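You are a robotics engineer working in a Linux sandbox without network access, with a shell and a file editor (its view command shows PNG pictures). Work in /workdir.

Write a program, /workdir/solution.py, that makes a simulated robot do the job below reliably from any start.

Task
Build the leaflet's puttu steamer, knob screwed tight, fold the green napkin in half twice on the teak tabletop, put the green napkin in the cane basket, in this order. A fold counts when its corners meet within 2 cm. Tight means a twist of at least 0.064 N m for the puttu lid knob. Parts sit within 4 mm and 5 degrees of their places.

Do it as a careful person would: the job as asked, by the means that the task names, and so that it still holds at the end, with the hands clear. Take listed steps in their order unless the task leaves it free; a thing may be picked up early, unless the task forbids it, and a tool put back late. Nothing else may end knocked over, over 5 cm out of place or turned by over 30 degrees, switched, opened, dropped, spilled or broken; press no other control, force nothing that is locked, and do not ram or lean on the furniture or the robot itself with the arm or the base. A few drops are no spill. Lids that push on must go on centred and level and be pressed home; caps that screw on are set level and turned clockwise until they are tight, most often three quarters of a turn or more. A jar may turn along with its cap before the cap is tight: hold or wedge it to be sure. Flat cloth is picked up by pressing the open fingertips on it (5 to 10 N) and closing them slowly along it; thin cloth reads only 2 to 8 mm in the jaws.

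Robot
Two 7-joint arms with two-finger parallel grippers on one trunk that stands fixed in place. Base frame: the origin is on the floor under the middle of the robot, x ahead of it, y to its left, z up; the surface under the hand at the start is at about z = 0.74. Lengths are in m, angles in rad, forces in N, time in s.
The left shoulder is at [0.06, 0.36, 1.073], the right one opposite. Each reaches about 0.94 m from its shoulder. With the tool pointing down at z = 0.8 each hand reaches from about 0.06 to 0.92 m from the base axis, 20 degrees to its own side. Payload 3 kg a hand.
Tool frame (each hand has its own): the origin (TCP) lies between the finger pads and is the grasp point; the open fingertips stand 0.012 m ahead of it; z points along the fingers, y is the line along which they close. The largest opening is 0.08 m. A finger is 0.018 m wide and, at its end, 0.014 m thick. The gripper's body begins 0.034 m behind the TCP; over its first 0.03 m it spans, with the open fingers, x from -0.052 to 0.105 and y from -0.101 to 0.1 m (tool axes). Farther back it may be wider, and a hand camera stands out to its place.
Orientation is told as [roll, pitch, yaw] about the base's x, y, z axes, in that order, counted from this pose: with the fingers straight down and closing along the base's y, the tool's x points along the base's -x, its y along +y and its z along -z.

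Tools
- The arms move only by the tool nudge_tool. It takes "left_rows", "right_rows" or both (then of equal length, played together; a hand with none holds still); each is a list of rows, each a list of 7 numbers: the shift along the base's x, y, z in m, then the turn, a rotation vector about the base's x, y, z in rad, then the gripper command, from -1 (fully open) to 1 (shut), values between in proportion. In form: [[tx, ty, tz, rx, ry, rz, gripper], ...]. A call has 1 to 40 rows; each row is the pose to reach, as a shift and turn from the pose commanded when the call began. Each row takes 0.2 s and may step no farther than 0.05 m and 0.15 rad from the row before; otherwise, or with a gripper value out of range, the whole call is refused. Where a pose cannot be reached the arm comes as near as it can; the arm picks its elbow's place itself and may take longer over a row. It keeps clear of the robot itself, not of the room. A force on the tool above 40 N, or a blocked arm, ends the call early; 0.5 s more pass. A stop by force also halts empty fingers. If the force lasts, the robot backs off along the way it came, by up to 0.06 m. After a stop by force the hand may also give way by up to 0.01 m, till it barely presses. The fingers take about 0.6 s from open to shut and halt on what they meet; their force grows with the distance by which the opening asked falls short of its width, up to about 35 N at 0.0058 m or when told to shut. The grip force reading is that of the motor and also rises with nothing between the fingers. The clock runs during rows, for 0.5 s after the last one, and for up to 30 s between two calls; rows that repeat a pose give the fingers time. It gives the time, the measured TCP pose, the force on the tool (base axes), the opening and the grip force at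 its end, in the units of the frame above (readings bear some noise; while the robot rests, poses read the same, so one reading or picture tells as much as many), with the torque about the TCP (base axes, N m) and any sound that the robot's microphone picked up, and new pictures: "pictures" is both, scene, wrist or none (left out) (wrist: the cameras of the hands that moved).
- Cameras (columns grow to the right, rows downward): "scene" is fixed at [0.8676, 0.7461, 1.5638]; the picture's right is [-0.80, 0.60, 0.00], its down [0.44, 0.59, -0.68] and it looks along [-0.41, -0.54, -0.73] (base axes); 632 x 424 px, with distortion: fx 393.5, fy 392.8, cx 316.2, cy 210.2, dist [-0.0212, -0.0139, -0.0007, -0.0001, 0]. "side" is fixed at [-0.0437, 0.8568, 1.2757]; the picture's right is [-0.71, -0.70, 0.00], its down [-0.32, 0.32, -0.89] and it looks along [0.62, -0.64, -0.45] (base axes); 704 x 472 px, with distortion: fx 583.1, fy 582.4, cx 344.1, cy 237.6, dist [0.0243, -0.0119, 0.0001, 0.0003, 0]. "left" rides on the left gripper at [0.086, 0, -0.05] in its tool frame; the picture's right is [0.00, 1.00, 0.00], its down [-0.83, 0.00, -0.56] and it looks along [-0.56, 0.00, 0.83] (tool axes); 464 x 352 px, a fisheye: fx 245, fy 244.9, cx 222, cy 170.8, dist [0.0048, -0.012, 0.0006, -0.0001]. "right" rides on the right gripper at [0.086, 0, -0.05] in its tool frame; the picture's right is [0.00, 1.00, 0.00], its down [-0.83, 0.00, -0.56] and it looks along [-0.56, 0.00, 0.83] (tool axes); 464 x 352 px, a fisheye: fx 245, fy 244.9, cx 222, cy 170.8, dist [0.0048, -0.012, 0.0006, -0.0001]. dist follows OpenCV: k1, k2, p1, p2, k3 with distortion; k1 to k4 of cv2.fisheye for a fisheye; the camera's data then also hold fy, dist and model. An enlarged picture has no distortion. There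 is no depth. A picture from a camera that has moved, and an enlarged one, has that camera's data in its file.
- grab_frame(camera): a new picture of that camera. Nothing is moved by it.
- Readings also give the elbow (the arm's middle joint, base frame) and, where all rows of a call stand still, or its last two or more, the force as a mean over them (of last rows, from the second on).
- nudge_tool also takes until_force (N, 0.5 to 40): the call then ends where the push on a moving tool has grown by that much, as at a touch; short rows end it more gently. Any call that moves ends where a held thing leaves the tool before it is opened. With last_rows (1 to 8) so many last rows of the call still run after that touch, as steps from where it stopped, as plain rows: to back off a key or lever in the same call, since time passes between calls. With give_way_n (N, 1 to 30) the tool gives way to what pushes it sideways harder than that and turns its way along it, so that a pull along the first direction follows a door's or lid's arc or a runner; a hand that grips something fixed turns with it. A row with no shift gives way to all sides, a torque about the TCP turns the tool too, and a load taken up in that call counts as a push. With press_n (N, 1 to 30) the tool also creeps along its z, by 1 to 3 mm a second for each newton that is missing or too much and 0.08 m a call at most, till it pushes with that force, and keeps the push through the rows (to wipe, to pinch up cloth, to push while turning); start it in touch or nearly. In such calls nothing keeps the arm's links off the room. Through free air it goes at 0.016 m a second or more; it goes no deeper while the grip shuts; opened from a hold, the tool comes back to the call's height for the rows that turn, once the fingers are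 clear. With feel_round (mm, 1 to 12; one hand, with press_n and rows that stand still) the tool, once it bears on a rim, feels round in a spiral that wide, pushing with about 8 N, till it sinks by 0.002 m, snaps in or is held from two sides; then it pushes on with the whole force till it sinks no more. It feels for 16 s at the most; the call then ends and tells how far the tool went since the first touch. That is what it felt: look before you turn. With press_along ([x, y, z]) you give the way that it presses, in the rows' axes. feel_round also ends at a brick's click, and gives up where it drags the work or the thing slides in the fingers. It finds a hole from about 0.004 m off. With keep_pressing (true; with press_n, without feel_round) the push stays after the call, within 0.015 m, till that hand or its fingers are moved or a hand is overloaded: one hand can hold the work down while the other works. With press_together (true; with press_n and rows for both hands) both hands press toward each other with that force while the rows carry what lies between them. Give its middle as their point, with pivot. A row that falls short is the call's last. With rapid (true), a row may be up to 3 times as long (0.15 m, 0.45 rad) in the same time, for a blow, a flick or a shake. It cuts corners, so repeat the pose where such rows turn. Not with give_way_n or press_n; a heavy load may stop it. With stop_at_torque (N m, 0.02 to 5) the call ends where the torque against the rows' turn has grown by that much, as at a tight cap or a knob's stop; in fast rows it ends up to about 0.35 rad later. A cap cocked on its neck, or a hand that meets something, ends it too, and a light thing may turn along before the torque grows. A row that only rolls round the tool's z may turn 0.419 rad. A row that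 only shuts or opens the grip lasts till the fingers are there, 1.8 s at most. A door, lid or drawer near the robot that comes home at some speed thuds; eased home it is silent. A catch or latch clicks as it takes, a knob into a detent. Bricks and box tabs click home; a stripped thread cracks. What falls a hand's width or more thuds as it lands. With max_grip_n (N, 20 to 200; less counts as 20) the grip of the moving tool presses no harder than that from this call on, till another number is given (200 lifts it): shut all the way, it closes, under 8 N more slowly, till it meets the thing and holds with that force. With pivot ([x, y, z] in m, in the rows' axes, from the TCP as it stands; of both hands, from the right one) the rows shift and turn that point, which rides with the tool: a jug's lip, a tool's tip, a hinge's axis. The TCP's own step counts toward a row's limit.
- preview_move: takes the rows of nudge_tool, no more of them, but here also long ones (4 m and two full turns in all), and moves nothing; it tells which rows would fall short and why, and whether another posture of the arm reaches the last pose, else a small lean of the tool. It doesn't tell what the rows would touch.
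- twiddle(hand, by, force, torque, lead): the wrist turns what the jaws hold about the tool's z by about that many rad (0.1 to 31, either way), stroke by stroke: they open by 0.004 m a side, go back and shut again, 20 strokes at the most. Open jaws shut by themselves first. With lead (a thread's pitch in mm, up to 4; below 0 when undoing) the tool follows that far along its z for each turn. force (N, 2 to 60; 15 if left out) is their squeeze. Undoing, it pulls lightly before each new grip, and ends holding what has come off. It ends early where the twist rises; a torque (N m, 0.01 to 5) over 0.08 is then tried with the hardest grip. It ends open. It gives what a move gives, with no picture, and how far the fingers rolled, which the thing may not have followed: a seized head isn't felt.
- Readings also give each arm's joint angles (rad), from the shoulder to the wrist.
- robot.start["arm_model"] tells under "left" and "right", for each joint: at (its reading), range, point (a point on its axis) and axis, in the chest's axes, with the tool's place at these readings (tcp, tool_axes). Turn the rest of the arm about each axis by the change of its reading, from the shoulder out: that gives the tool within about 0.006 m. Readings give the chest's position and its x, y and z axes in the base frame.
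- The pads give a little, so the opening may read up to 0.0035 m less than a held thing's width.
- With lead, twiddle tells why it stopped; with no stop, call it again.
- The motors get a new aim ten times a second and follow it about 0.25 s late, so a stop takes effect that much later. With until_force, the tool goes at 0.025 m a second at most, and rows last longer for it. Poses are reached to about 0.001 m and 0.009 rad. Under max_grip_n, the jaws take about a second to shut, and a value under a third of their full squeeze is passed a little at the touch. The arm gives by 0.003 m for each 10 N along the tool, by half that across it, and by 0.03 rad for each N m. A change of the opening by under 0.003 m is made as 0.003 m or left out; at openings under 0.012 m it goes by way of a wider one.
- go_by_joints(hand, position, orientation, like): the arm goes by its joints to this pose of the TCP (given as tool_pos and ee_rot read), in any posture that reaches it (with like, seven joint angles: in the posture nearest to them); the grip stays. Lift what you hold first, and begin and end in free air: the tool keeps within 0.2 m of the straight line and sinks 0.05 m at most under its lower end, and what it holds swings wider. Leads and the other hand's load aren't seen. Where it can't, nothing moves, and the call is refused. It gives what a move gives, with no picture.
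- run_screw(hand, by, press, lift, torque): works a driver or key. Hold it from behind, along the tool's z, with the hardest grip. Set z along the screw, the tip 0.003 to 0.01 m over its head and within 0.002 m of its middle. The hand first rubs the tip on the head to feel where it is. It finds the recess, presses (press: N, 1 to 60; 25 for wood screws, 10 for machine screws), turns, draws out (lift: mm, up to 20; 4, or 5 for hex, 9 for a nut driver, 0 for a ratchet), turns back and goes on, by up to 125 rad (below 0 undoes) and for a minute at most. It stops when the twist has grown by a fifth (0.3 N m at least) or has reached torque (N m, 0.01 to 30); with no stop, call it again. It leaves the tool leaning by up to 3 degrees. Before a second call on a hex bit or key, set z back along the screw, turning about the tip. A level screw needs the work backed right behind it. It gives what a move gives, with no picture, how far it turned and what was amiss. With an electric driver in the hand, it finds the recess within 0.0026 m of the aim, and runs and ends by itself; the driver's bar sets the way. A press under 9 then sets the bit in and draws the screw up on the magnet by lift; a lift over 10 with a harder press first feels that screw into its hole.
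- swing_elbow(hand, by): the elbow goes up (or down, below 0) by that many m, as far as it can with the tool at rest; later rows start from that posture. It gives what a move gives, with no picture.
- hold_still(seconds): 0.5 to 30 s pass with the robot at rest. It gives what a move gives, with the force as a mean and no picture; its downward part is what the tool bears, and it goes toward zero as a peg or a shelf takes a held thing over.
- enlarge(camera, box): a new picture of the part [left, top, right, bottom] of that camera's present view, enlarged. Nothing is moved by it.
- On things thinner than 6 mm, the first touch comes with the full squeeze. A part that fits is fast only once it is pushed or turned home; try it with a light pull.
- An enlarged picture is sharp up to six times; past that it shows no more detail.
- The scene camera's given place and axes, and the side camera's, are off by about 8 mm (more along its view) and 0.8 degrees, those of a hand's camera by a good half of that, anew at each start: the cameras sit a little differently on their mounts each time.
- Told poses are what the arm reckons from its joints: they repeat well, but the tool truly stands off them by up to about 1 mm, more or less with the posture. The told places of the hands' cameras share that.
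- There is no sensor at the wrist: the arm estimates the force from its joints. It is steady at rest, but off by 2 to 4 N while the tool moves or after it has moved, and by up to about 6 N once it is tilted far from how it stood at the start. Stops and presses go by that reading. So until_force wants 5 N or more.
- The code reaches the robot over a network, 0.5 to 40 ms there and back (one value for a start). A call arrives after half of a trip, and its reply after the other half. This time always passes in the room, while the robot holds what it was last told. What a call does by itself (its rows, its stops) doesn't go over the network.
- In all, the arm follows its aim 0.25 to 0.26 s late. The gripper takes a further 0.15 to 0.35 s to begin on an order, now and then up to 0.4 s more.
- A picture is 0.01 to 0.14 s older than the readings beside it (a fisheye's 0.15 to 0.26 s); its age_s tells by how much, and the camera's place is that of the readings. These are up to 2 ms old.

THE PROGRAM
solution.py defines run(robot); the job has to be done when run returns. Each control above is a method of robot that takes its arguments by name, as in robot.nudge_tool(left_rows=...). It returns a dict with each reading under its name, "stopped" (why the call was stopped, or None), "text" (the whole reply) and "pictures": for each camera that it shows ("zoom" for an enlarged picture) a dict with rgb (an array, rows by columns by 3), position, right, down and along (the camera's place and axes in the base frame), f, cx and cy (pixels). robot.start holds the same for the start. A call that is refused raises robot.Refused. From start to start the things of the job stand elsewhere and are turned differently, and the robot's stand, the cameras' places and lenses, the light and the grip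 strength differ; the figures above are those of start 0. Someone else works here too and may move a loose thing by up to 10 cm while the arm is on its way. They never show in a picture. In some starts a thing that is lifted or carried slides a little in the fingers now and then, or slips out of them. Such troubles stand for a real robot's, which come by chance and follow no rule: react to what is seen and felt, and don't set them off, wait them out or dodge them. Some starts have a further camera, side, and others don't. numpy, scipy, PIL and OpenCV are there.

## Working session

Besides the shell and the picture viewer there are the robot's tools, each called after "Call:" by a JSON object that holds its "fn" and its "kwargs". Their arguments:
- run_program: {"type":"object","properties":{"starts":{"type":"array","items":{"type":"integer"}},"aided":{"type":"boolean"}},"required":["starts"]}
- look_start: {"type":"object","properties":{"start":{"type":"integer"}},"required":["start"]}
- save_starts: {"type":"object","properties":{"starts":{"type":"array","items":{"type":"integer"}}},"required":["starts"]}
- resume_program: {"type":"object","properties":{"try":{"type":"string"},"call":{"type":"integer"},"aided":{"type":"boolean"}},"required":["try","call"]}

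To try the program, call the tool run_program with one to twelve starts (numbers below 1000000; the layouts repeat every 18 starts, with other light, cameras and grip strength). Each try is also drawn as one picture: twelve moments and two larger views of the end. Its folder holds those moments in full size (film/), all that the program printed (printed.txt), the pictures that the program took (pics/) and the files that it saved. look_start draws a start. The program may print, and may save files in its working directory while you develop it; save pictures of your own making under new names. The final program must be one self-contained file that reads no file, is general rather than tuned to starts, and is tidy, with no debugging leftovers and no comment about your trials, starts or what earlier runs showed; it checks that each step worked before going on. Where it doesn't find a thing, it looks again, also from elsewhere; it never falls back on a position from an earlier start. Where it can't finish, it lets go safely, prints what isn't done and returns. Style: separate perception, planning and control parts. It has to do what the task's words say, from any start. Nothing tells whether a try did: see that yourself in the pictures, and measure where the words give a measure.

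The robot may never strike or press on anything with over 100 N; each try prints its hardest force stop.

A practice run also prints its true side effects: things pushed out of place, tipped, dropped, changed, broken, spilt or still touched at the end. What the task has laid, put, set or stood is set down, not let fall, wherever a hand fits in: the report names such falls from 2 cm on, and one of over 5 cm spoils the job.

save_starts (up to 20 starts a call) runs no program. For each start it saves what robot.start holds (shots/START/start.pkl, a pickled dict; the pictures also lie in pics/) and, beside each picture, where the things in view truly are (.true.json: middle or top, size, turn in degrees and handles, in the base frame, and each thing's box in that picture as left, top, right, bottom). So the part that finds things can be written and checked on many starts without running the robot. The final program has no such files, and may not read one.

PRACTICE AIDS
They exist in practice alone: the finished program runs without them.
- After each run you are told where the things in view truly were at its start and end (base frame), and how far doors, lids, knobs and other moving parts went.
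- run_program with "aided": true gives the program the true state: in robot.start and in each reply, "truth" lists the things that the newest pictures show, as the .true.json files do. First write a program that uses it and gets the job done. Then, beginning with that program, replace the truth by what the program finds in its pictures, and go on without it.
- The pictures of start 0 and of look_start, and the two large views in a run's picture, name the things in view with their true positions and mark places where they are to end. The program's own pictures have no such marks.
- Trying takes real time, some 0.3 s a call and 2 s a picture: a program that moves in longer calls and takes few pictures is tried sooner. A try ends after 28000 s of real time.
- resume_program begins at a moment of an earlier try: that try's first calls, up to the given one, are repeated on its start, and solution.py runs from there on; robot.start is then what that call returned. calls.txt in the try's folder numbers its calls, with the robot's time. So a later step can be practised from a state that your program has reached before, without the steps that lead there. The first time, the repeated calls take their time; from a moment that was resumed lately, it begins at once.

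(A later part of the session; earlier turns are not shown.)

```bash
cd /workdir; cat dev/dbg.py dev/exp.sh tmp/a_common.py tmp/e_b1.py tmp/c_common.py dev/fake.py dev/lib.py dev/t_lays.py dev/sum.py
```

```text
import builtins, pickle, time, json, os, sys, traceback
_trace=open('trace.txt','w')
np.set_printoptions(precision=4,suppress=True,linewidth=170)
_log=open('log.txt','w'); T0=time.time()
def log(*a): builtins.print(*a,file=_log,flush=True)
TRUTH={}
_call=Rig.call
def _note(r):
    for t in r.get('truth') or []: TRUTH[t['name']+('T' if 'top' in t else '')]=t
def call(s,control,**k):
    r=_call(s,control,**k); _note(r); s.ncall=getattr(s,'ncall',0)+1
    odd=[l for l in r['text'].split('\n') if not l.startswith(('time','left_','right_','chest','left joints allow','right joints allow','taken','stops so far')) and 'cx and cy' not in l]
    if odd: log('  #%d t=%s'%(s.ncall,s.readings['time']),control,' | '.join(odd)[:400])
    R=s.readings; hs=[h for h in HANDS if h+'_rows' in k or k.get('hand')==h] or ['left']
    builtins.print('#%d t=%s %s'%(s.ncall,R['time'],control),sys._getframe(1).f_code.co_name,'<'.join(f.name for f in traceback.extract_stack()[-7:-2][::-1]),{a:(len(b) if a.endswith('rows') else b) for a,b in k.items() if a not in('like','position','orientation','box')},*['%s p %s r %s w %s gf %s F %s'%(h[0],R[h+'_tool_pos'],R[h+'_ee_rot'],R[h+'_grip_width'],R[h+'_grasp_force'],R[h+'_wrist_force']) for h in hs],r['stopped'] or '',file=_trace,flush=True)
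    return r
Rig.call=call
def state(g,h,tag=''):
    r=g.readings; log(tag,h,'#%d'%g.ncall,'t',r['time'],'real %.0f'%(time.time()-T0),'p',g.pose(h).p,'rot',r[h+'_ee_rot'],'F',g.force(h),'w',g.width(h),'gf',r[h+'_grasp_force'],'q',np.round(g.joints(h),2))
def keep(name,v):
    v=pickle.loads(pickle.dumps({k:(x.p,x.R) if isinstance(x,Pose) else x for k,x in vars(v).items() if k not in('raw_colours','hidden','mount')}|{'error':v.mount.error,'cast':v.mount.cast,'truth':dict(TRUTH)}))
    pickle.dump(v,open(name+'.vw','wb'))
def _project(c,P):
    A=np.array([c['right'],c['down'],c['along']]); q=(np.array(P)-c['position'])@A.T
    return np.stack([c['cx']+c['f']*q[:,0]/q[:,2],c['cy']+c['f']*q[:,1]/q[:,2]],1)
_cams={}
def zoom_at(g,name,P,rad,cam='scene'):
    if cam not in _cams: _cams[cam]=g.robot.start['pictures'].get(cam) or g.call('grab_frame',camera=cam)['pictures'][cam]
    c=_cams[cam]; H,W=c['rgb'].shape[:2]; u=_project(c,np.array([P]))[0]; k=c['f']*rad/norm(np.array(P)-c['position'])
    try: p=g.call('enlarge',camera=cam,box=[int(x) for x in (max(0,u[0]-k),max(0,u[1]-k),min(W,u[0]+k),min(H,u[1]+k))])['pictures']['zoom']; cv2.imwrite(name+'.png',p['rgb'][:,:,::-1])
    except StepFailed: pass
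def guarded(f):
    def run(robot):
        import traceback
        P=Pilot(robot); P.rig.ncall=0; _note(robot.start)
        try: f(P)
        except Exception: log(traceback.format_exc())
        log('end t %s real %.0f'%(P.rig.readings['time'],time.time()-T0))
    return run
NAMES={POT:'puttu pot',NOZZLE:'steam nozzle',CUP:'puttu cup',SIEVE:'sieve disc',LID:'puttu cup lid',KNOB:'puttu lid knob'}
def tpose(S):
    t=TRUTH[NAMES[S]]; R=turn(UP*np.radians(t['yaw'])); c=np.array(t['centre'])
    return Pose(c-R@[.0245 if S is CUP else 0,0,S.height/2],R)
def tlog(tag,*Ss):
    for S in Ss:
        t=TRUTH[NAMES[S]]; log(' ',tag,S.name,'foot',tpose(S).p,'yaw',t['yaw'],'tilt',t['tilt'])
def cd(tag):
    if 'green napkin' not in TRUTH: return
    c=np.array(TRUTH['green napkin']['own_corners']); log(tag,'dist',{f'{i}{j}':round(1000*norm(c[i]-c[j])) for i,j in itertools.combinations(range(4),2)},c.tolist())
    return c
def draw_nap(N,view,truth=None,marks=()):
    P=N.plan; im=sample(view.rgb,view.project(P.grid))[:,:,::-1].copy(); I=lambda p:tuple(np.round(P.cells(np.array(p))).astype(int))
    for p,h in zip(N.outline,N.hem_likeness):
        cv2.circle(im,I(p),1,(255,80,0) if h>.3 else (0,0,0),-1)
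    for t in N.tips:
        if t.likeness>.3: cv2.putText(im,'%.2f'%t.likeness,I(t.p-.025*t.inward-[0,.02,0]),0,.7,(0,255,255),2)
        if t.likeness>.55:
            for w in (1,-1): cv2.circle(im,I(N.run(t.index,w*N.hem_length(t,w))),6,(255,0,255),2)
    if truth and 'green napkin' in truth:
      for i,c in enumerate(truth['green napkin']['own_corners']): cv2.circle(im,I(c),4,(0,0,255),-1); cv2.putText(im,'%d:%d'%(i,round(c[2]*1000-741)),I(np.array(c)+[.022,.004,0]),0,.6,(80,80,255),2)
    for m in marks: cv2.drawMarker(im,I(m),(255,255,0),0,22,2)
    cv2.putText(im,'%.2f'%N.share,(5,im.shape[0]-8),0,.8,(255,255,255),2)
    return im[::-1,::-1] if 0 else im
def restore(P,s):
    g=P.rig; R=P.room; D=SAVED[s]; TRUTH.update({k:v for k,v in D['truth'].items() if k not in TRUTH})
    P.mount.cast=np.array(D['cast']); P.mount.error=np.array(D['error'])
    t=TRUTH['teak tabletopT']['top']; R.front=t[0]-.39; R.ends=(t[1]-.7775,t[1]+.7775)
    def fp(n,off): t=TRUTH[n]; return frame(at_height(t['centre'],TABLE),np.radians(t['yaw']+off))
    R.board=fp('yellow prep board',90); R.basket=fp('cane basket',90); R.leaflet=fp('puttu steamer leaflet',90)@frame(vec(-.0965,0,0),0)
    R.parts={S:tpose(S) for S in PARTS if NAMES[S] in TRUTH}; c=np.array(TRUTH['green napkin']['corners']+TRUTH['green napkin']['own_corners']); R.napkin=c*[1,1,0]+[0,0,TABLE]
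def closeup(P,name,p,d=.2,el=.5,r=.06,yaws=ALL_ROUND):
    try: v=P.look(np.array([p]),r,(d,d+.04),(el,el+.15,el+.3),yaws); cv2.imwrite(name+'.png',v.rgb[:,:,::-1])
    except StepFailed as e: log('closeup',name,e)
#!/bin/bash
# solution.py = all sources + debug helpers + experiment from stdin
cd /workdir; cat src/*.py dev/dbg.py - > solution.py; python3 -m py_compile solution.py
def tcheck(tag,S,q):
    t=TRUTH.get(NAMES[S])
    if t and q is not None: log('  ',tag,S.name,'err',np.round(1000*(q@vec(.0245*(S is CUP),0,S.height/2)-t['centre']),1),'tilt %.0f/%d'%(np.degrees(angle_between(q.axis,UP)),t['tilt']),'true',t['centre'],t['yaw'])
    else: log('  ',tag,S.name,'NONE',t and t['centre'])
CNT=[0]; KEEP=[True]
_lr=Pilot.look
def _lk(P,*a,**k):
    v=_lr(P,*a,**k); CNT[0]+=1
    if KEEP[0]: keep('v%02d'%CNT[0],v)
    return v
Pilot.look=_lk
_insp=Pilot.inspect
def inspect(P,S,q):
    n=CNT[0]; r=_insp(P,S,q); tcheck('inspect v%d-%d #%d t%s'%(n+1,CNT[0],P.rig.ncall,P.rig.readings['time']),S,r); return r
Pilot.inspect=inspect
_low=Builder.lower
def lower(B,goal):
    h=_low(B,goal); log('   lower',B.grip.part.name,'h %.1f'%(1000*h),'dxy',np.round(1000*(B.tool.p-goal.p)[:2],1),'w',B.rig.width('left'),'F',B.rig.force('left')); tcheck('held',B.grip.part,B.room.parts[B.grip.part]); return h
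Builder.lower=lower
_cl=Builder.close
def close(B,g):
    try: _cl(B,g)
    finally: log('   close',g.part.name,'pitch %.1f'%g.pitch,B.rig.width('left'),g.width)
Builder.close=close
_add=Builder.add
def add(B,S):
    _add(B,S); B.pilot.picture(); log('ADDED',S.name,'#%d'%B.rig.ncall,'t',B.rig.readings['time'],'real %.0f'%(time.time()-T0),'foot',B.foot); tlog('on',*[x for x in B.stack+[S] if NAMES[x] in TRUTH])
Builder.add=add
_sc=Builder.screw
def screw(B,a,n):
    z=B.tool.p[2]; y=[TRUTH[NAMES[S]]['yaw'] for S in (KNOB,LID,CUP)]; _sc(B,a,n); log('   screw %.1f sunk %.1f'%(n,1000*(z-B.tool.p[2])),'yaws',y,[TRUTH[NAMES[S]]['yaw'] for S in (KNOB,LID,CUP)],'T',B.rig.readings['left_wrist_torque'])
Builder.screw=screw
def print(*a): log('PRINT',*a); builtins.print(*a)
@guarded
def run(P):
    import traceback
    P.survey(); log('mount',P.mount.error*1000,'front',P.room.front)
    for S in PARTS: tcheck('survey',S,P.room.parts.get(S))
    B=Builder(P)
    try: B.build()
    except Exception: log(traceback.format_exc())
def survey(P):
    g=P.rig; P.park('right'); g.swing('left',viewpoint(vec(.56,.2,.74),.58,np.pi,1.5,.1)); g.wait(.5)
    o=P.picture(); P.mount.cast=colour_cast(o); R=find_room(o); vars(P.room).update(vars(R)); R=P.room; keep('over',o)
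    R.parts[POT]=Pose(R.board.p+UP*.01,np.eye(3)); pts=R.board@(BOARD.corners*(1.15,1.5,1)); V=[]
    for i,y in enumerate((np.pi,-1.2,.9)):
        V.append(P.look(pts,.02,(.42,.38,.46),(1.2,1.35,1.05),y+np.arange(-2,3)*.2)); keep('s%d'%i,V[-1])
    R.board=fit({BOARD:R.board},[o]+V,(.012,.008,.005,.003,.002,.0015),mount=P.mount)[BOARD]
    N=find_room(o); R.front,R.basket,R.leaflet=N.front,N.basket,N.leaflet; log('mount',P.mount.error*1000,'front',R.front,R.ends)
    plan=whole_table(o); R.napkin=plan.outline(napkin_patch(plan))[::10]
    R.parts={S:tpose(S) for S in PARTS}
def move_pot(P):
    g=P.rig; R=P.room; L='left'; site=building_site(P.space()); S=P.space([POT]); pot=R.parts[POT]; log('site',site,'board',R.board.p)
    ys=ALL_ROUND; a=[Pose(pot.p+UP*.082,pointing_down(y)) for y in ys]; b=[Pose(site+UP*.082,pointing_down(y)) for y in ys]
    ea,eb=S.ease(L,a,.05)[0],S.ease(L,b,.05)[0]; i=np.argmax(np.minimum(ea,eb)); log('ease',ea[i],eb[i])
    g.jaws([L],.01); P.travel(L,a[i].raised(.06)); g.move(L,a[i],speed=.08); g.jaws([L],.03,.04,.05,.08)
    g.move(L,a[i].raised(.15)); g.move(L,at:=b[i].raised(.15)); g.move(L,b[i].raised(.015)); g.follow({L:[b[i].raised(-.015)]},until_force=6)
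    g.jaws([L],.015); g.move(L,b[i].raised(.12)); g.jaws([L],.08)
    c=Pose(site,np.eye(3)); R.parts[POT]=c
SH={'n':0,'tag':'a'}
_look=Folder.look
def look(F):
    N=_look(F); SH['n']+=1; name=SH['name']='n%02d%s'%(SH['n'],SH['tag']); SH['N']=N
    keep(name,F.view); cd(name); cv2.imwrite(name+'.png',draw_nap(N,F.view,TRUTH))
    log(name,'share %.2f flat %.2f'%(N.share,N.flatness),'call',F.rig.ncall,'t',F.rig.readings['time'],'real %.0f'%(time.time()-T0),'rect',bounding_rectangle(N.outline)[1]); return N
Folder.look=look
_co=Folder.carry_out
def carry_out(F,C):
    name=SH['name']; H=C.hang; im=draw_nap(SH['N'],F.view,TRUTH,[q.p for q in H.pinches]); fl=(H.pinches[0].R[:,0]@(H.pinches[0].p-SH['N'].middle))<0
    log(' PLAN',name,'n',len(H.pinches),'span %.3f'%H.span,'flip',fl,'lean',H.lean,'end',C.end.p,'ang %.0f sweep %.0f'%(np.degrees(heading(C.end.R[:,0])),np.degrees(C.sweep)),{h[0]:(i,int(np.sign(y))) for h,(i,y) in C.grips.items()})
    cv2.putText(im,'%s %.0f'%('FLIP' if fl else 'unfl',np.degrees(heading(C.end.R[:,0]))),(90,im.shape[0]-8),0,.8,(255,255,255),2); cv2.imwrite(name+'.png',im)
    try: _co(F,C)
    except StepFailed as e: log(' FAILED',e); raise
Folder.carry_out=carry_out
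_taut=Folder.draw_taut
def taut(s,c,span):
    r=_taut(s,c,span); log('  taut %.3f -> %.3f'%(c.hang.span,r)); return r
Folder.draw_taut=taut
_pinch=Folder.pinch
def pinch(s,p,o):
    try: _pinch(s,p,o)
    finally: log('  pinch',[s.rig.width(h) for h in p],'call',s.rig.ncall)
Folder.pinch=pinch
def near(F,name):
    try:
        v=F.pilot.look(F.room.napkin,.03,(.3,.34),(1.5,1.35)); keep(name,v)
    except StepFailed as e: log('near',e)
def cycle(F):
    SH['tag']='a'; N=F.spread(); S=F.pilot.space()
    F.carry_out(plan_first_fold(S,N)); SH['tag']='b'; N=F.look()
    C=plan_second_fold(S,N); F.carry_out(C); SH['tag']='c'; N=F.look(); near(F,SH['name']+'_near')
    F.carry_out(plan_stowing(S,N,C.end)); SH['tag']='d'; N=F.look(); near(F,SH['name']+'_near')
# kinematic stand-in for dry runs (needs the solution's names in scope)
import pickle
class Fake:
    class Refused(Exception): pass
    def __init__(s,n):
        s.start=pickle.load(open(f'/workdir/shots/{n}/start.pkl','rb')); s.g=Rig.__new__(Rig); s.r=dict(s.start); s.g.readings=s.r
        chest=Pose(np.array(s.r["chest position"]),np.array(s.r["chest axes"]).T); s.arms={h:ArmModel(s.start['arm_model'][h],chest) for h in HANDS}; s.held=lambda h,o:max(o,.002)
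    def put(s,h,q):
        s.r[h+'_tool_pos']=q.p.tolist(); s.r[h+'_ee_rot']=Rotation.from_matrix(q.R@FINGERS_DOWN).as_euler('xyz').tolist(); s.r[h+'_joint angles']=s.arms[h].solve([q])[0][0].tolist()
    def reply(s,dt,stop=None):
        s.r['time']=round(s.r['time']+dt,1); return {k:v for k,v in s.r.items() if k not in('pictures','arm_model','truth')}|{'stopped':stop,'text':'','pictures':s.start['pictures']}
    def nudge_tool(s,**k):
        for h in HANDS:
            if h+'_rows' not in k: continue
            a=np.array(k[h+'_rows']); p=np.r_[np.zeros((1,7)),a]; assert 1<=len(a)<=40 and np.abs(a[:,6]).max()<=1
            if norm(np.diff(p[:,:3],axis=0)).max()>.05: raise s.Refused('step too long')
            Rs=Rotation.from_rotvec(p[:,3:6])
            if (Rs[1:]*Rs[:-1].inv()).magnitude().max()>(.15 if norm(p[:,:5]).max()>.02 else .23): raise s.Refused('turn too long')
            s.put(h,s.g.pose(h).nudged(a[-1,:6])); s.r[h+'_grip_width']=s.held(h,(1-a[-1,6])*.04)
        return s.reply(.2*len(a)+.5,'stopped in row 1 (left hand): the force on the tool changed by as much as was asked' if 'until_force' in k else None)
    def go_by_joints(s,hand,position,orientation,like):
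        s.put(hand,Pose(np.array(position),Rotation.from_euler('xyz',orientation).as_matrix()@FINGERS_DOWN)); return s.reply(2.5)
    def hold_still(s,seconds): return s.reply(seconds+.5)
    def grab_frame(s,camera): return s.reply(0)
    def enlarge(s,camera,box): r=s.reply(0); r['pictures']={'zoom':s.start['pictures'][camera]}; return r
import glob,os,pickle,json,time,sys
exec(''.join(open(f).read() for f in sorted(glob.glob('/workdir/src/*.py'))))
np.set_printoptions(precision=4,suppress=True,linewidth=170)
def start(s): return pickle.load(open(f'/workdir/shots/{s}/start.pkl','rb'))
class FakeRobot:
    Refused=Exception
    def __init__(s,n): s.start=start(n)
def load(f,mount=None):
    p=pickle.load(open(f,'rb')); v=View(p,Pose(*p['tool']),p.get('opening',.08),mount or Mount()); v.truth={t['name']+('T' if 'top' in t else ''):t for t in p.get('truth') or []}; return v
NAMES={POT:'puttu pot',NOZZLE:'steam nozzle',CUP:'puttu cup',SIEVE:'sieve disc',LID:'puttu cup lid',KNOB:'puttu lid knob'}
def middle(part,pose): return pose@vec(.0245*(part is CUP),0,part.height/2)
def draw(v,poses,k=2):
    im=cv2.resize(v.rgb[:,:,::-1],None,fx=k,fy=k,interpolation=cv2.INTER_CUBIC)
    for m,q in poses.items():
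        e=Edges(m,q,v,.001)
        for u,a in zip(v.project(q@e.points),e.agreement): cv2.circle(im,tuple(np.round((u+.5)*k-.5).astype(int)),1,(0,int(255*a),int(255*(1-a))),-1)
    return im
def vload(f):
    d=pickle.load(open(f,'rb')); v=View.__new__(View); v.mount=Mount(d.pop('error'),d.pop('cast'))
    for k,x in d.items(): setattr(v,k,Pose(*x) if k in('told','tool') else x)
    v.told=Pose(v.tool@CAMERA_MOUNT,v.told.R)
    return v
exec(open('/workdir/dev/lib.py').read())
def room_of(T):
    R=Room(); t=T['teak tabletopT']['top']; R.front=t[0]-.39; R.ends=(t[1]-.7775,t[1]+.7775)
    fp=lambda n,off: frame(at_height(T[n]['centre'],TABLE),np.radians(T[n]['yaw']+off))
    R.board=fp('yellow prep board',90); R.basket=fp('cane basket',90); R.leaflet=fp('puttu steamer leaflet',90)@frame(vec(-.0965,0,0),0)
    R.parts={POT:Pose(np.array(T['puttu pot']['centre'])-UP*.049,np.eye(3))}; return R
def nap(v,R):
    c=np.array(v.truth['green napkin']['corners']+v.truth['green napkin']['own_corners'])
    return Napkin(Plan(v,c.min(0)-.09,c.max(0)+.09,TABLE+.002),R.front)
if __name__=='__main__':
  for f in sys.argv[1:]:
    v=vload(f); R=room_of(v.truth); N=nap(v,R); S=Space(Rig(FakeRobot(0)).arms,R); t=time.time()
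    try:
        C=plan_first_fold(S,N) if N.flatness>.45 else plan_spreading(S,N,[],[]); H=C.hang
        print(f[5:],'flat %.2f'%N.flatness,len(H.pinches),'span %.3f off %.3f'%(H.span,H.offset),C.end.p,'%.0f'%np.degrees(heading(C.end.R[:,0])),'%.1fs'%(time.time()-t))
    except StepFailed as e: print(f,e)
import sys,glob,re
for d in sorted(glob.glob('/workdir/runs/%s_start*'%sys.argv[1]),key=lambda d:int(d.split('start')[-1])):
    out=[]
    for l in open(d+'/log.txt'):
        m=re.match(r'(n\d+)([a-d]) dist (\{.*?\})',l)
        if m: D=eval(m[3])
        m=re.match(r'(n\d+)([a-d]) share (\S+) flat (\S+)',l)
        if m:
            v=sorted(D.values())
            out.append({'a':'%s:%s%s'%(m[1][1:],m[3][1:],'/'+m[4][1:] if float(m[4]) else ''),'b':'B(%d,%d)'%(v[0],v[1]),'c':'C(%d)'%v[-1],'d':'D(%d)'%v[-1]}[m[2]])
        if 'FAILED' in l: out.append('!'+l.strip()[:70]+'!')
        if '40 N' in l: out.append('!40N '+l.split()[0])
        if l.startswith(('end','Traceback')) or 'Error' in l: out.append(l.strip())
    print(d.split('start')[-1],' '.join(out))
```

```bash
cd /workdir; cat src/64_steamer.py; ls runs | tail -30; ls runs/034_start3 | head -50
```

```text
# ---------------------------------------------------------------------------
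# Control: the steamer
# ---------------------------------------------------------------------------

TOUCH_FORCE = 6
SEAT_TOLERANCE = 0.0035
THREAD_TURNS, THREAD_PITCH = 3, 0.001
ROLL_SPEED = 0.7
MOST_REGRIPS, MOST_MISHAPS = 6, 14


class Builder:
    """Stacks the parts on one upright axis.

    Each part is drawn onto the tool's axis by two grips a quarter turn apart; the height at which it then comes
    to rest on the stack tells whether it is in its seat.
    """

    def __init__(self, pilot):
        self.pilot, self.rig, self.room = pilot, pilot.rig, pilot.room
        self.stack, self.foot, self.grip, self.last_setting = [], None, None, None

    @property
    def tool(self):
        return self.rig.pose(BUILDER)

    @property
    def joints(self):
        return self.rig.joints(BUILDER)

    def locate(self, part):
        return settled(self.room, part, self.pilot.locate(part))

    def is_holding(self):
        width = self.rig.width(BUILDER)
        return self.grip is not None and width > 0.0005 and abs(width - self.grip.width) < (0.0025 if self.grip.part is KNOB else 0.005)

    def check_hold(self):
        if not self.is_holding():
            raise StepFailed(f"the {self.grip.part.name} is not in the fingers")

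    def creep(self, goal):
        """Move slowly to the goal; tells whether a touch ended the move."""
        return bool(self.rig.follow({BUILDER: [goal]}, speed=0.022, until_force=TOUCH_FORCE)["stopped"])

    def press(self, force, rows=4):
        return self.rig.play({BUILDER: [(self.tool, self.rig.opening[BUILDER])] * rows}, press_n=force)

    def close(self, grip):
        self.grip = grip
        self.rig.jaws([BUILDER], grip.asked, grip.asked)
        if not self.is_holding():
            self.rig.jaws([BUILDER], grip.asked, grip.asked)
        self.check_hold()

    def open(self, opening):
        self.rig.jaws([BUILDER], opening, opening)
        self.grip = None

    def withdraw(self):
        """Open the fingers, draw them off and open them wide."""
        if self.grip is not None:
            self.open(self.grip.ready if self.grip.asked else min(self.grip.ready, self.grip.width + 0.014))
        self.rig.follow({BUILDER: [backed(self.tool)]}, speed=0.12)
        self.rig.opening[BUILDER] = FULL_OPENING
        self.rig.follow({BUILDER: [self.pilot.space().lifted(BUILDER, self.tool, self.tool.p[2] + 0.02)]}, speed=0.04)

    def grasp(self, grip, pose):
        """Bring the fingers round the part that has this pose, and close them."""
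        goal = pose @ grip.tool
        self.pilot.travel(BUILDER, backed(goal))
        self.open(grip.ready)
        self.rig.move(BUILDER, backed(goal, 0.04), within=0.001, speed=0.1)
        if self.creep(goal) and norm(self.tool.p - goal.p) > 0.004:
            raise StepFailed(f"the fingers ran into something on the way to the {grip.part.name}")
        self.close(grip)

    def bob(self):
        """Lift the held part off its support and stand it there again, so that it follows the fingers."""
        start = self.tool
        self.rig.follow({BUILDER: [start.raised(0.003), start]}, speed=0.01)

    def grasp_centred(self, first, second, pose):
        self.grasp(first, pose)
        self.bob()
        self.open(first.ready)
        self.rig.move(BUILDER, Pose(self.tool.p, (pose @ second.tool).R), within=0.0006, spin=ROLL_SPEED)
        self.close(second)

    def carry(self, path):
        part = self.grip.part
        try:
            self.rig.move(BUILDER, path[0], speed=0.06)
            self.check_hold()
            self.rig.move(BUILDER, *path[1:], within=0.001, speed=0.16, spin=ROLL_SPEED)
        finally:
            self.room.parts[part] = self.tool @ self.grip.tool.inverse()
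        self.check_hold()

    def lower(self, goal):
        """Lower the held part till it bears; gives the tool's height over the goal."""
        if not self.creep(goal.raised(0.012)):
            self.rig.move(BUILDER, goal.raised(0.011), within=0.0004, speed=0.02)
        for _ in range(2):
            touched = self.rig.follow({BUILDER: [goal.raised(-0.012)]}, speed=0.012, until_force=TOUCH_FORCE)["stopped"]
            if not touched or self.tool.p[2] < goal.p[2] + 0.006:
                break
        if touched:
            self.press(TOUCH_FORCE, 3)
        self.check_hold()
        self.room.parts[self.grip.part] = self.tool @ self.grip.tool.inverse()
        return self.tool.p[2] - goal.p[2]

    def set_down(self, goal, path):
        self.carry(path)
        self.lower(goal)
        self.withdraw()

    def clear_hand(self):
        """After a mishap: set down what is still held, on a free spot or else right below, and take the hand away."""
        if self.is_holding():
            try:
                transfer = plan_setting_down(self.pilot.space([self.grip.part]), self.grip, self.tool)
                if transfer:
                    return self.set_down(*transfer)
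            except StepFailed as trouble:
                print(f"Setting a part down: {trouble}.")
        if self.is_holding():
            self.creep(Pose(at_height(self.tool.p, TABLE), self.tool.R))
        self.withdraw()

    def relocate(self, part, pose, spots=None):
        grip, transfer = plan_relocation(self.pilot.space([part]), part, pose, self.joints, spots)
        self.grasp(grip, pose)
        self.set_down(*transfer)

    def take(self, part):
        """End up holding the part upright and on the tool's axis."""
        for _ in range(MOST_REGRIPS):
            pose = self.locate(part)
            grips = stands_firm(self.room, part, pose) and plan_centring(self.pilot.space([part]), part, pose, self.joints)
            if grips:
                return self.grasp_centred(*grips, pose)
            self.relocate(part, pose)
        raise StepFailed(f"the {part.name} could not be stood upright")

    def note_axis(self, point):
        """Take the steamer's axis to run through the point."""
        self.foot = at_height(point, self.room.floor(point))
        for part in self.stack:
            self.room.parts[part] = frame(self.foot + UP * SEAT_HEIGHTS[part], heading(self.room.parts[part].R[:, 0]))

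    def check_stack(self):
        """See how much of the steamer stands, and where."""
        while self.stack:
            top = CUP if self.stack[-1] is SIEVE else self.stack[-1]
            pose = self.pilot.locate(top)
            in_seat = angle_between(pose.axis, UP) < 0.2 and abs(self.room.rise(pose.p) - SEAT_HEIGHTS[top]) < 0.012
            if in_seat and (top is not POT or stands_firm(self.room, POT, pose)):
                return self.note_axis(pose @ (UP * top.body.rims[0, 1]))
            del self.stack[self.stack.index(top):]

    def stand_pot(self):
        self.relocate(POT, self.locate(POT), [building_site(self.pilot.space([POT]))])
        self.stack = [POT]
        self.check_stack()

    def snap_cup(self):
        """Press the cup home, held as it is and then, if need be, with shut fingers on its floor."""
        snapped = "snap" in self.press(30, 7)["text"]
        if not snapped:
            self.press(TOUCH_FORCE)
            self.open(0.0)
            self.creep(self.tool.raised(-0.022))
            snapped = "snap" in self.press(30, 9)["text"]
        self.press(TOUCH_FORCE)
        if not snapped:
            raise StepFailed("the cup did not click onto the nozzle")

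    def roll(self, point, angle, push=None):
        """Turn the tool at a point of the steamer's axis, anticlockwise for an angle above 0; pushing, it keeps its own height."""
        count = int(abs(angle) / 2.6) + 1
        start = heading(-self.tool.R[:, 0])
        for share in np.arange(1, count + 1) / count:
            axes = pointing_down(start + share * angle)
            if push is None:
                self.rig.move(BUILDER, Pose(point, axes), within=0.0012, spin=ROLL_SPEED)
            elif self.rig.follow({BUILDER: [Pose(at_height(point, self.tool.p[2]), axes)]}, spin=ROLL_SPEED, press_n=push)["stopped"]:
                raise StepFailed("the hand was stopped while it turned the knob")

    def screw(self, axis, angle):
        """Turn the held knob down by the angle, stroke by stroke; the push keeps the lid from turning along."""
        arm, grip = self.rig.arms[BUILDER], self.grip
        while angle > 0.05:
            if self.joints[6] - arm.low[6] - 0.3 < min(angle, 1.0):
                point = at_height(axis, self.tool.p[2])
                self.open(grip.width + 0.012)
                self.rig.move(BUILDER, self.tool.raised(0.003))
                self.roll(point, min(arm.high[6] - 0.3 - self.joints[6], angle))
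                self.close(grip)
            stroke = min(self.joints[6] - arm.low[6] - 0.3, angle)
            angle -= stroke
            self.roll(axis, -stroke, 15 if angle < 2 else 8)

    def tighten_knob(self, axis):
        """Screw the knob down till the cup turns along, which under the push takes well over the twist asked for."""
        grip, start = self.grip, self.tool.p[2]
        self.screw(axis, 2 * np.pi * THREAD_TURNS + 1.0)
        for _ in range(3):
            end, before = self.tool, self.room.parts[CUP]
            self.withdraw()
            views = self.pilot.look_round(np.array([before @ (UP * 0.05)]), 0.11, (0.24, 0.28), (1.0, 0.85, 1.15), 2)
            self.room.parts[CUP] = with_handle(CUP, before, views)
            if angle_between(self.room.parts[CUP].R[:, 0], before.R[:, 0]) > 0.3:
                return
            self.grasp(grip, Pose(at_height(axis, end.p[2]), end.R) @ grip.tool.inverse())
            self.screw(axis, 4.0)
        sunk = start - self.tool.p[2]
        self.withdraw()
        if sunk < 0.7 * THREAD_TURNS * THREAD_PITCH:
            raise StepFailed("the knob does not screw down")

    def seat(self, goal):
        """Lower the held part into its seat, feeling round for it if the part comes to rest on a rim."""
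        height = self.lower(goal)
        if SEAT_TOLERANCE < height < 0.012:
            self.rig.play({BUILDER: [(self.tool, self.grip.asked)] * 3}, press_n=8, feel_round=4)
            self.press(TOUCH_FORCE, 3)
            height = self.tool.p[2] - goal.p[2]
            self.note_axis(self.tool.p)
        self.check_hold()
        if abs(height) > SEAT_TOLERANCE:
            raise StepFailed(f"the {self.grip.part.name} came to rest {1000 * height:.0f} mm off the height of its seat")

    def add(self, part):
        self.take(part)
        goals = settings(self.grip, self.foot + UP * (SEAT_HEIGHTS[part] + {CUP: 0.001, KNOB: THREAD_TURNS * THREAD_PITCH}.get(part, 0.0)))
        space = self.pilot.space([part])
        transfer = part is KNOB and plan_transfer(space, self.grip, self.tool, [Pose(goals[0].p, self.last_setting.R)])
        transfer = transfer or plan_transfer(space, self.grip, self.tool, goals)
        if not transfer:
            raise StepFailed(f"there is no way to carry the {part.name} to the steamer")
        self.last_setting, path = transfer
        self.carry(path)
        self.seat(self.last_setting)
        if part is KNOB:
            self.tighten_knob(self.tool.p)
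        else:
            if part is CUP:
                self.snap_cup()
            self.withdraw()
        self.stack.append(part)

    def recover(self, part):
        """Get the part off the steamer, and see how much of that still stands."""
        self.clear_hand()
        pose = self.pilot.locate(part)
        if self.room.rise(pose.p) > 0.06:
            self.relocate(part, pose)
        self.check_stack()

    def build(self):
        mishaps, troubled = 0, None
        while len(self.stack) < len(PARTS):
            part = troubled or PARTS[len(self.stack)]
            try:
                if troubled:
                    self.recover(part)
                    troubled = None
                elif part is POT:
                    self.stand_pot()
                else:
                    self.add(part)
            except StepFailed as trouble:
                print(f"Building the steamer: {trouble}.")
                mishaps, troubled = mishaps + 1, part
                if mishaps > MOST_MISHAPS:
                    self.clear_hand()
                    raise


039_start37
039_start39
039_start40
039_start46
039_start5
039_start51
039_start52
039_start8
039_start9
040_start5
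041_start5
042_start5
043_start12
043_start13
043_start17
043_start46
043_start5
043_start8
044_start109
044_start111
044_start112
044_start113
044_start116
044_start117
044_start118
044_start120
044_start121
044_start123
044_start124
044_start125
calls.txt
film
film.png
log.txt
n01a.png
n01a.vw
n02a.png
n02a.vw
n03a.png
n03a.vw
n04a.png
n04a.vw
n05a.png
n05a.vw
n06a.png
n06a.vw
n07a.png
n07a.vw
n08a.png
n08a.vw
n09a.png
n09a.vw
n10a.png
n10a.vw
n11a.png
n11a.vw
n12a.png
n12a.vw
n13a.png
n13a.vw
n14a.png
n14a.vw
n15a.png
n15a.vw
n16a.png
n16a.vw
n17a.png
n17a.vw
n18a.png
n18a.vw
over.vw
pics
printed.txt
s0.vw
s1.vw
s2.vw
solution.py
```

```bash
cd /workdir; python3 dev/sum.py 034; python3 dev/tile.py 6 1800 runs/034_start3/n0[1-9]a.png runs/034_start3/n1[0-2]a.png; cat dev/tile.py
```

```text
0 01:.18 02:.43 03:.71 04:.40 05:.35 06:.92/.08 07:.92/.74 B(6,19) C(41) !FAILED a hand did not get to its place (out of reach)! !CYCLE FAILED a hand did not get to its place (out of reach) ['File "so! end t 477.1 real 1732
1 01:.18 02:.39 03:.78 04:.88 05:.93 06:.94/.24 07:.95 08:.93 09:.93 !CYCLE FAILED the napkin could not be spread flat ['File "solution.py",! end t 459.4 real 1608
2 01:.19 !FAILED the napkin slipped out of the fingers! 02:.21 03:.33 04:.45 05:.47 !FAILED a hand did not get to its place (out of reach)! 06:.47 07:.37 08:.41 09:.36 !CYCLE FAILED the napkin could not be spread flat ['File "solution.py",! end t 484.4 real 1553
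3 01:.21 02:.40 03:.59 !FAILED a hand did not get to its place (out of reach)! 04:.59 05:.57 06:.93 07:.94/.09 !FAILED go_by_joints was refused: it found no way there; nothing moved! 08:.94/.11 09:.92/.14 !CYCLE FAILED the napkin could not be spread flat ['File "solution.py",! 10:.89 11:.89 12:.91 13:.94/.05 14:.93 15:.94/.28 16:.93 17:.92 18:.94 !CYCLE FAILED the napkin could not be spread flat ['File "solution.py",! end t 851.4 real 2853
4 01:.23 02:.39 03:.49 !FAILED go_by_joints was refused: it found no way there; nothing moved! 04:.49 05:.35 06:.46 07:.49 !FAILED go_by_joints was refused: it found no way there; nothing moved! 08:.49 09:.30 !CYCLE FAILED the napkin could not be spread flat ['File "solution.py",! 10:.37 11:.71 12:.66 13:.69 14:.92 15:.88 16:.69 17:.81 18:.81 !CYCLE FAILED the napkin could not be spread flat ['File "solution.py",! end t 821.4 real 2878
5 01:.18 !FAILED a hand did not get to its place (stopped in row 1 (left hand): ! 02:.28 !40N #53 !FAILED a hand did not get to its place (stopped in row 32 (left hand):! !40N FAILED 03:.27 04:.37 05:.36 06:.61 !40N #121 !FAILED a hand did not get to its place (stopped in row 1 (right hand):! !40N FAILED 07:.87 08:.84 09:.87 !CYCLE FAILED the napkin could not be spread flat ['File "solution.py",! end t 471.4 real 1693
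6 01:.24 02:.49 03:.80 04:.88/.18 !FAILED a hand did not get to its place (out of reach)! 05:.42 06:.86 07:.84 08:.84 09:.84 !CYCLE FAILED the napkin could not be spread flat ['File "solution.py",! end t 484.9 real 1671
7 01:.20 02:.22 03:.57 04:.60 05:.68 06:.63 07:.42 !40N #133 08:.83 09:.80 !FAILED a hand did not get to its place (out of reach)! !CYCLE FAILED the napkin could not be spread flat ['File "solution.py",! end t 467.4 real 1571
9 01:.21 02:.24 03:.32 04:.26 05:.29 !FAILED a hand did not get to its place (out of reach)! 06:.30 07:.38 08:.39 09:.90/.17 !CYCLE FAILED the napkin could not be spread flat ['File "solution.py",! end t 530.8 real 1893
11 01:.24 !40N #38 !FAILED a hand did not get to its place (stopped in row 32 (left hand):! !40N FAILED 02:.42 03:.66 !40N #72 !FAILED a hand did not get to its place (stopped in row 32 (left hand):! !40N FAILED 04:.50 !40N #86 !FAILED a hand did not get to its place (stopped in row 32 (left hand):! !40N FAILED 05:.45 !40N #100 !FAILED a hand did not get to its place (stopped in row 32 (left hand):! !40N FAILED 06:.42 !40N #114 !FAILED a hand did not get to its place (stopped in row 32 (left hand):! !40N FAILED 07:.35 !40N #128 !FAILED a hand did not get to its place (stopped in row 32 (left hand):! !40N FAILED 08:.37 09:.32 !40N #161 !FAILED a hand did not get to its place (stopped in row 32 (left hand):! !40N FAILED !CYCLE FAILED the napkin could not be spread flat ['File "solution.py",! end t 450.5 real 1695
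13 01:.19 02:.40 03:.72 04:.92/.53 B(6,15) C(95) D(195) 08:.30 09:.20 10:.39 11:.32 12:.35 13:.32 14:.37 15:.49 !FAILED a hand did not get to its place (out of reach)! 16:.49 !CYCLE FAILED the napkin could not be spread flat ['File "solution.py",! end t 728.6 real 2684
16 01:.20 02:.49 !FAILED a hand did not get to its place (out of reach)! 03:.49 04:.44 !FAILED a hand did not get to its place (out of reach)! 05:.20 06:.29 07:.41 !FAILED a hand did not get to its place (out of reach)! 08:.16 !FAILED a hand did not get to its place (out of reach)! !CYCLE FAILED the napkin is not in sight ['File "solution.py", line 166! !CYCLE FAILED the napkin is not in sight ['File "solution.py", line 166! !CYCLE FAILED the napkin is not in sight ['File "solution.py", line 166! !CYCLE FAILED the napkin is not in sight ['File "solution.py", line 166! !CYCLE FAILED the napkin is not in sight ['File "solution.py", line 166! !CYCLE FAILED the napkin is not in sight ['File "solution.py", line 166! !CYCLE FAILED the napkin is not in sight ['File "solution.py", line 166! !CYCLE FAILED the napkin is not in sight ['File "solution.py", line 166! !CYCLE FAILED the napkin is not in sight ['File "solution.py", line 166! end t 385.1 real 1505
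#!/usr/bin/env python3
import sys,cv2,numpy as np,os
cols=int(sys.argv[1]); W=int(sys.argv[2]); fs=[f for f in sys.argv[3:] if os.path.exists(f)]
ims=[]; cv2.imwrite('/workdir/tmp/a.png',np.zeros((8,8,3),np.uint8))
if not fs: sys.exit('no files')
for f in fs:
    im=cv2.imread(f); h,w=im.shape[:2]; im=cv2.resize(im,(W,int(h*W/w)),interpolation=cv2.INTER_AREA if W<w else cv2.INTER_CUBIC)
    cv2.putText(im,os.path.basename(f)[:-4],(4,16),0,.5,(255,255,0),1); ims.append(im)
rows=[]
for i in range(0,len(ims),cols):
    r=ims[i:i+cols]; H=max(x.shape[0] for x in r)
    r=[np.pad(x,((0,H-x.shape[0]),(0,0),(0,0))) for x in r]; r+=[np.zeros_like(r[0])]*(cols-len(r)); rows.append(np.hstack(r))
cv2.imwrite('/workdir/tmp/a.png',np.vstack(rows))
```

View /workdir/tmp/a.png

```text
read_image /workdir/tmp/a.png failed: ret.returncode=1, ret.stderr=b'convert: the picture is 10800x4591 pixels; each side may be at most 4096\n'
```

```bash
cd /workdir; python3 dev/tile.py 6 300 runs/034_start3/n0[1-9]a.png runs/034_start9/n0[1-9]a.png
```

```text
(no output)
```

View /workdir/tmp/a.png

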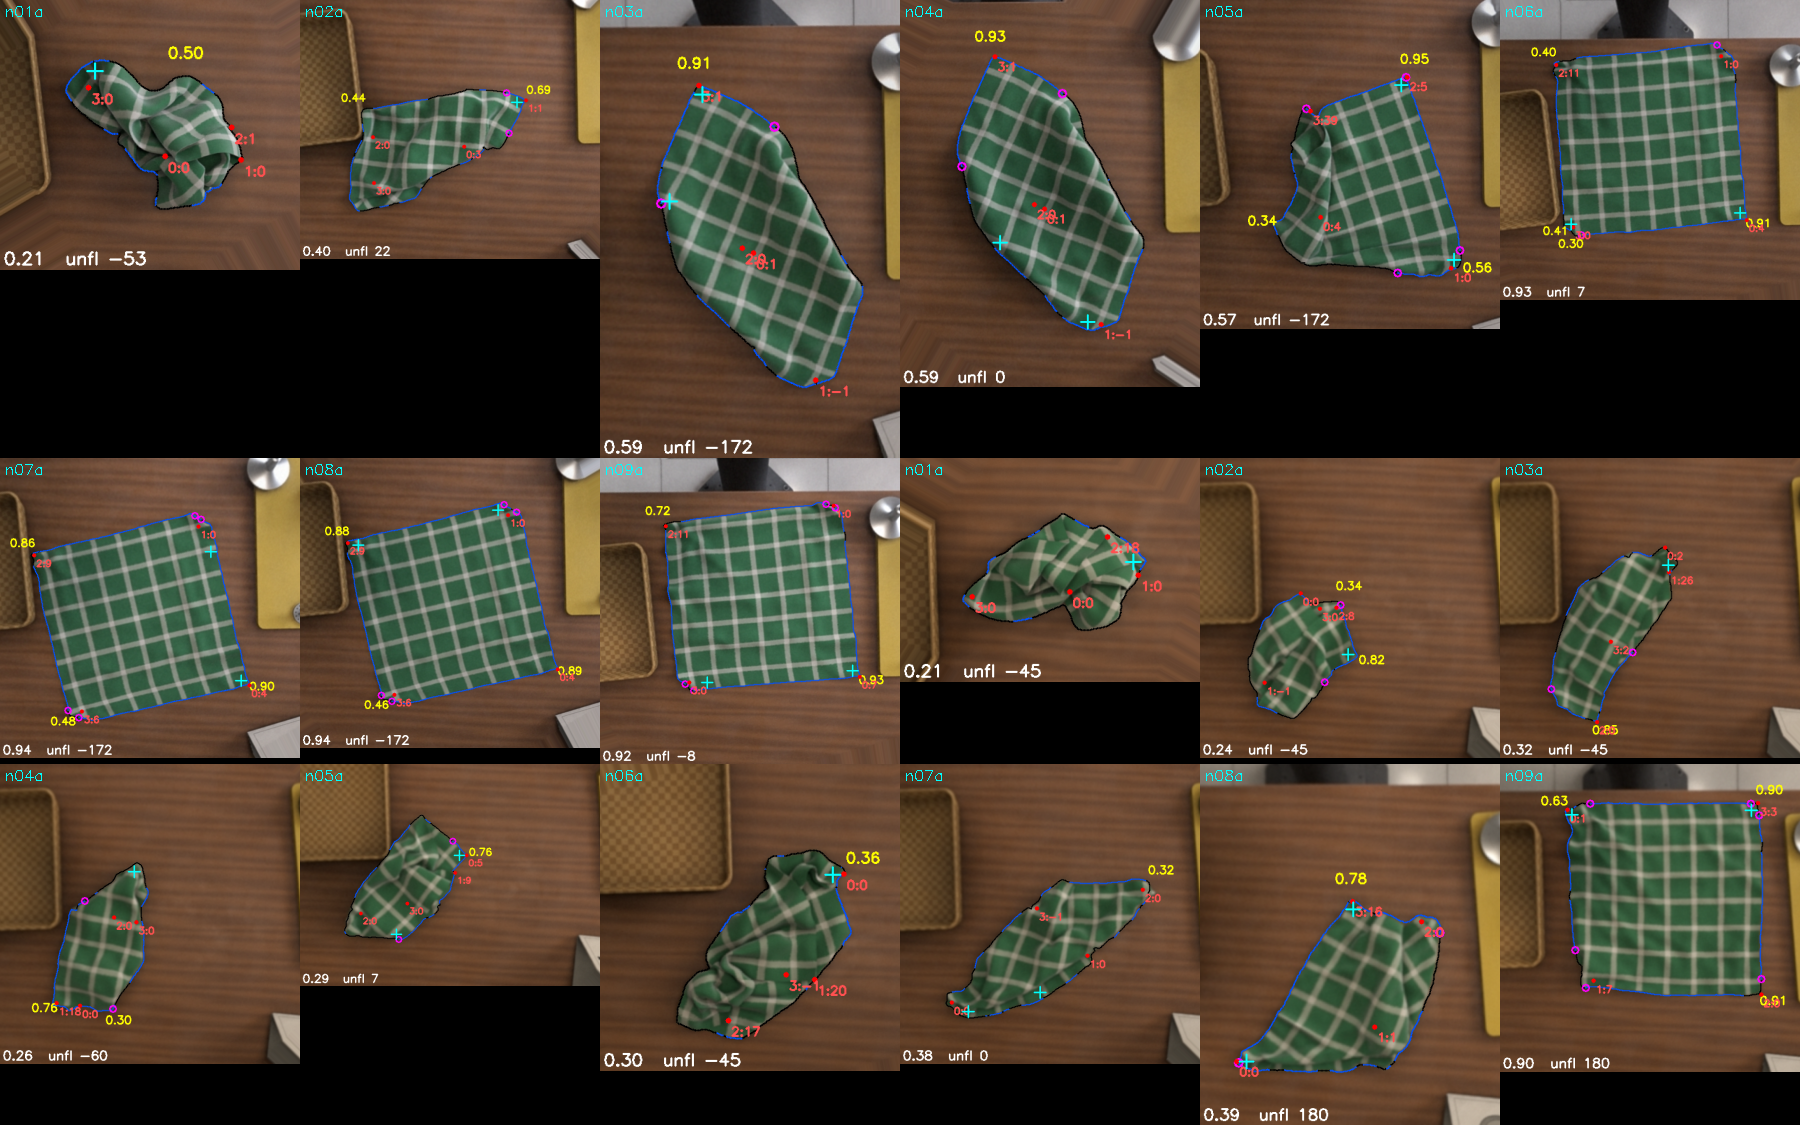

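```bash
cd /workdir; ls -t tmp/*.py | head -20; ls -d runs/03[5-8]*; tail -45 runs/035_start3/solution.py | cut -c1-260; ls runs/035_start3/*.png
```

```text
tmp/sheet.py
tmp/d.py
tmp/dbgk.py
tmp/24_new2.py
tmp/24_new.py
tmp/e_b1.py
tmp/e_t1.py
tmp/a_common.py
tmp/e4.py
tmp/saved.py
tmp/e3.py
tmp/dry.py
tmp/e_cloth.py
tmp/c_common.py
tmp/e2.py
tmp/e1.py
tmp/e.py
tmp/e_fold.py
tmp/e_asm.py
runs/035_start3
runs/036_start9
runs/037_start9
runs/038_start9
    try: _pinch(s,p,o)
    finally: log('  pinch',[s.rig.width(h) for h in p],'call',s.rig.ncall)
Folder.pinch=pinch
def near(F,name):
    try:
        v=F.pilot.look(F.room.napkin,.03,(.3,.34),(1.5,1.35)); keep(name,v)
    except StepFailed as e: log('near',e)
def cycle(F):
    SH['tag']='a'; N=F.spread(); S=F.pilot.space()
    F.carry_out(plan_first_fold(S,N)); SH['tag']='b'; N=F.look()
    C=plan_second_fold(S,N); F.carry_out(C); SH['tag']='c'; N=F.look(); near(F,SH['name']+'_near')
    F.carry_out(plan_stowing(S,N,C.end)); SH['tag']='d'; N=F.look(); near(F,SH['name']+'_near')
def own(P,cam='scene'):
    P.rig.call('grab_frame',camera=cam); return cd(' own')
def zc(P,name,i,rad=.05):
    c=own(P); zoom_at(P.rig,name,c[i],rad)
def hem_hang(R,c,i,j,d):
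    a,b=c[i],c[j]; mid=c.mean(axis=0); u=unit(level(a-b)); out=np.cross(u,UP)
    if out@(a-mid)<0: return hem_hang(R,c,j,i,d)
    return a,b,u,out
@guarded
def run(P):
    g=P.rig; F=Folder(P); g.call('grab_frame',camera='left'); restore(P,3); R=P.room; R.parts[POT]=Pose(R.board.p+vec(0,.25,0),np.eye(3)) if 0 else R.parts[POT]
    c=own(P); log(R.front,{p.name:q.p for p,q in R.parts.items()})
    closeup(P,'k1',c[1],.2,.45,.045); closeup(P,'k2',c[2],.2,.45,.045)
    # press on corner 2
    P.park('left'); h='right'; inn=unit(level(c.mean(axis=0)-c[2])); pick=Pose(at_height(c[2]+.006*inn,TABLE+TOUCH_HEIGHT),pointing_down(0))
    P.travel(h,pick.raised(.06)); g.jaws([h],0,0,0); g.move(h,pick.raised(.004),speed=.05); g.jaws([h],*[0]*15,press_n=10); state(g,h,'press'); g.move(h,pick.raised(.1)); g.wait(1); zc(P,'p2',2); g.jaws([h],.08)
    N=F.look(); a,b=N.tips[0].p,N.tips[0].p
    mid,(l,w)=bounding_rectangle(N.outline); cs=mid@(np.array([(1,1,0),(-1,1,0),(-1,-1,0),(1,-1,0)])*(l/2,w/2,0)); cs=cs[np.argsort(-cs[:,0])[:2]]; a,b=cs[np.argsort(-cs[:,1])]
    u=unit(a-b); out=np.cross(u,UP); d=.05
    H=Hang((on_floor(R,a-d*u-.012*out,heading(out)),on_floor(R,b+d*u-.012*out,heading(out))),norm(a-b)-2*d,.345,.36)
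    S=P.space(); C=Carry(S,H,{'left':(0,-np.pi/2),'right':(1,np.pi/2)},frame(vec(R.front+.42,.05,TABLE),0),-heading(out))
    F.approach(C.picks,H.opening); F.pinch(C.picks,H.opening); sp=H.span-.003
    def at(x,z): return {h:[p] for h,p in C.hands(frame(vec(x,.05,TABLE+z),0),sp).items()}
    ho=C.hoist(sp); g.glide({h:p[:-2]+at(.5,.42)[h] for h,p in ho.items()},rest=5,go_on=True); g.wait(2); log('HANG call',g.ncall)
    zc(P,'h1',1); zc(P,'h2',2); zc(P,'h0',0,.08); zc(P,'h3',3,.08); zoom_at(g,'hall',vec(.5,.05,1.),.25)
    def shake(v,n):
        g.play({h:[(g.pose(h).shifted(v*(k%2)),0.) for k in range(1,2*n+1)]+[(g.pose(h),0.)]*5 for h in HANDS},go_on=True,rapid=True); g.wait(2)
    shake(vec(.12,0,0),4); zc(P,'s1',1); zc(P,'s2',2)
    shake(vec(0,0,.12),3); zc(P,'v1',1); zc(P,'v2',2); log([g.width(h) for h in HANDS])
    g.glide(at(R.front-.04,.40),go_on=True,rest=4); g.glide(at(R.front-.04,.29),go_on=True,rest=3); zc(P,'e1',1)
    g.glide(at(R.front+.12,.26),go_on=True,speed=.1); zc(P,'f1',1)
    g.glide({h:at(R.front+.28,.15)[h]+at(R.front+.42,.035)[h]+at(R.front+.42,.014)[h] for h in HANDS},go_on=True,speed=.12); F.let_go(HANDS,.05)
    N=F.look(); c=own(P,'left'); closeup(P,'m1',c[1],.2,.45,.045)
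runs/035_start3/e1.png
runs/035_start3/f1.png
runs/035_start3/film.png
runs/035_start3/h0.png
runs/035_start3/h1.png
runs/035_start3/h2.png
runs/035_start3/h3.png
runs/035_start3/hall.png
runs/035_start3/k1.png
runs/035_start3/k2.png
runs/035_start3/n01a.png
runs/035_start3/p2.png
runs/035_start3/s1.png
runs/035_start3/s2.png
runs/035_start3/v1.png
runs/035_start3/v2.png
```

```bash
cd /workdir; ls runs/035_start3/; grep -v '^  #' runs/035_start3/log.txt | cut -c1-330 | tail -12; python3 dev/tile.py 4 420 runs/035_start3/{k1,k2,hall,h0,h1,e1,f1,n01a,n02a,m1}.png
```

```text
calls.txt
e1.png
f1.png
film
film.png
h0.png
h1.png
h2.png
h3.png
hall.png
k1.png
k2.png
log.txt
n01a.png
n01a.vw
p2.png
pics
printed.txt
s1.png
s2.png
solution.py
v1.png
v2.png
Traceback (most recent call last):
  File "solution.py", line 1705, in run
    try: f(P)
         ~^^^
  File "solution.py", line 1826, in run
    g.glide({h:at(R.front+.28,.15)[h]+at(R.front+.42,.035)[h]+at(R.front+.42,.014)[h] for h in HANDS},go_on=True,speed=.12); F.let_go(HANDS,.05)
    ~~~~~~~^^^^^^^^^^^^^^^^^^^^^^^^^^^^^^^^^^^^^^^^^^^^^^^^^^^^^^^^^^^^^^^^^^^^^^^^^^^^^^^^^^^^^^^^^^^^^^^^^^^^^^^^^^^^^^^^
  File "solution.py", line 1485, in glide
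    raise StepFailed(f"a hand did not get to its place ({reply['stopped'] or 'out of reach'})")
<run_path>.StepFailed: a hand did not get to its place (stopped in row 1 (left hand): the force on the tool passed its limit at 40 N (the readings are from after the stop); the commanded pose is now the measured one)

end t 363.0 real 1123
```

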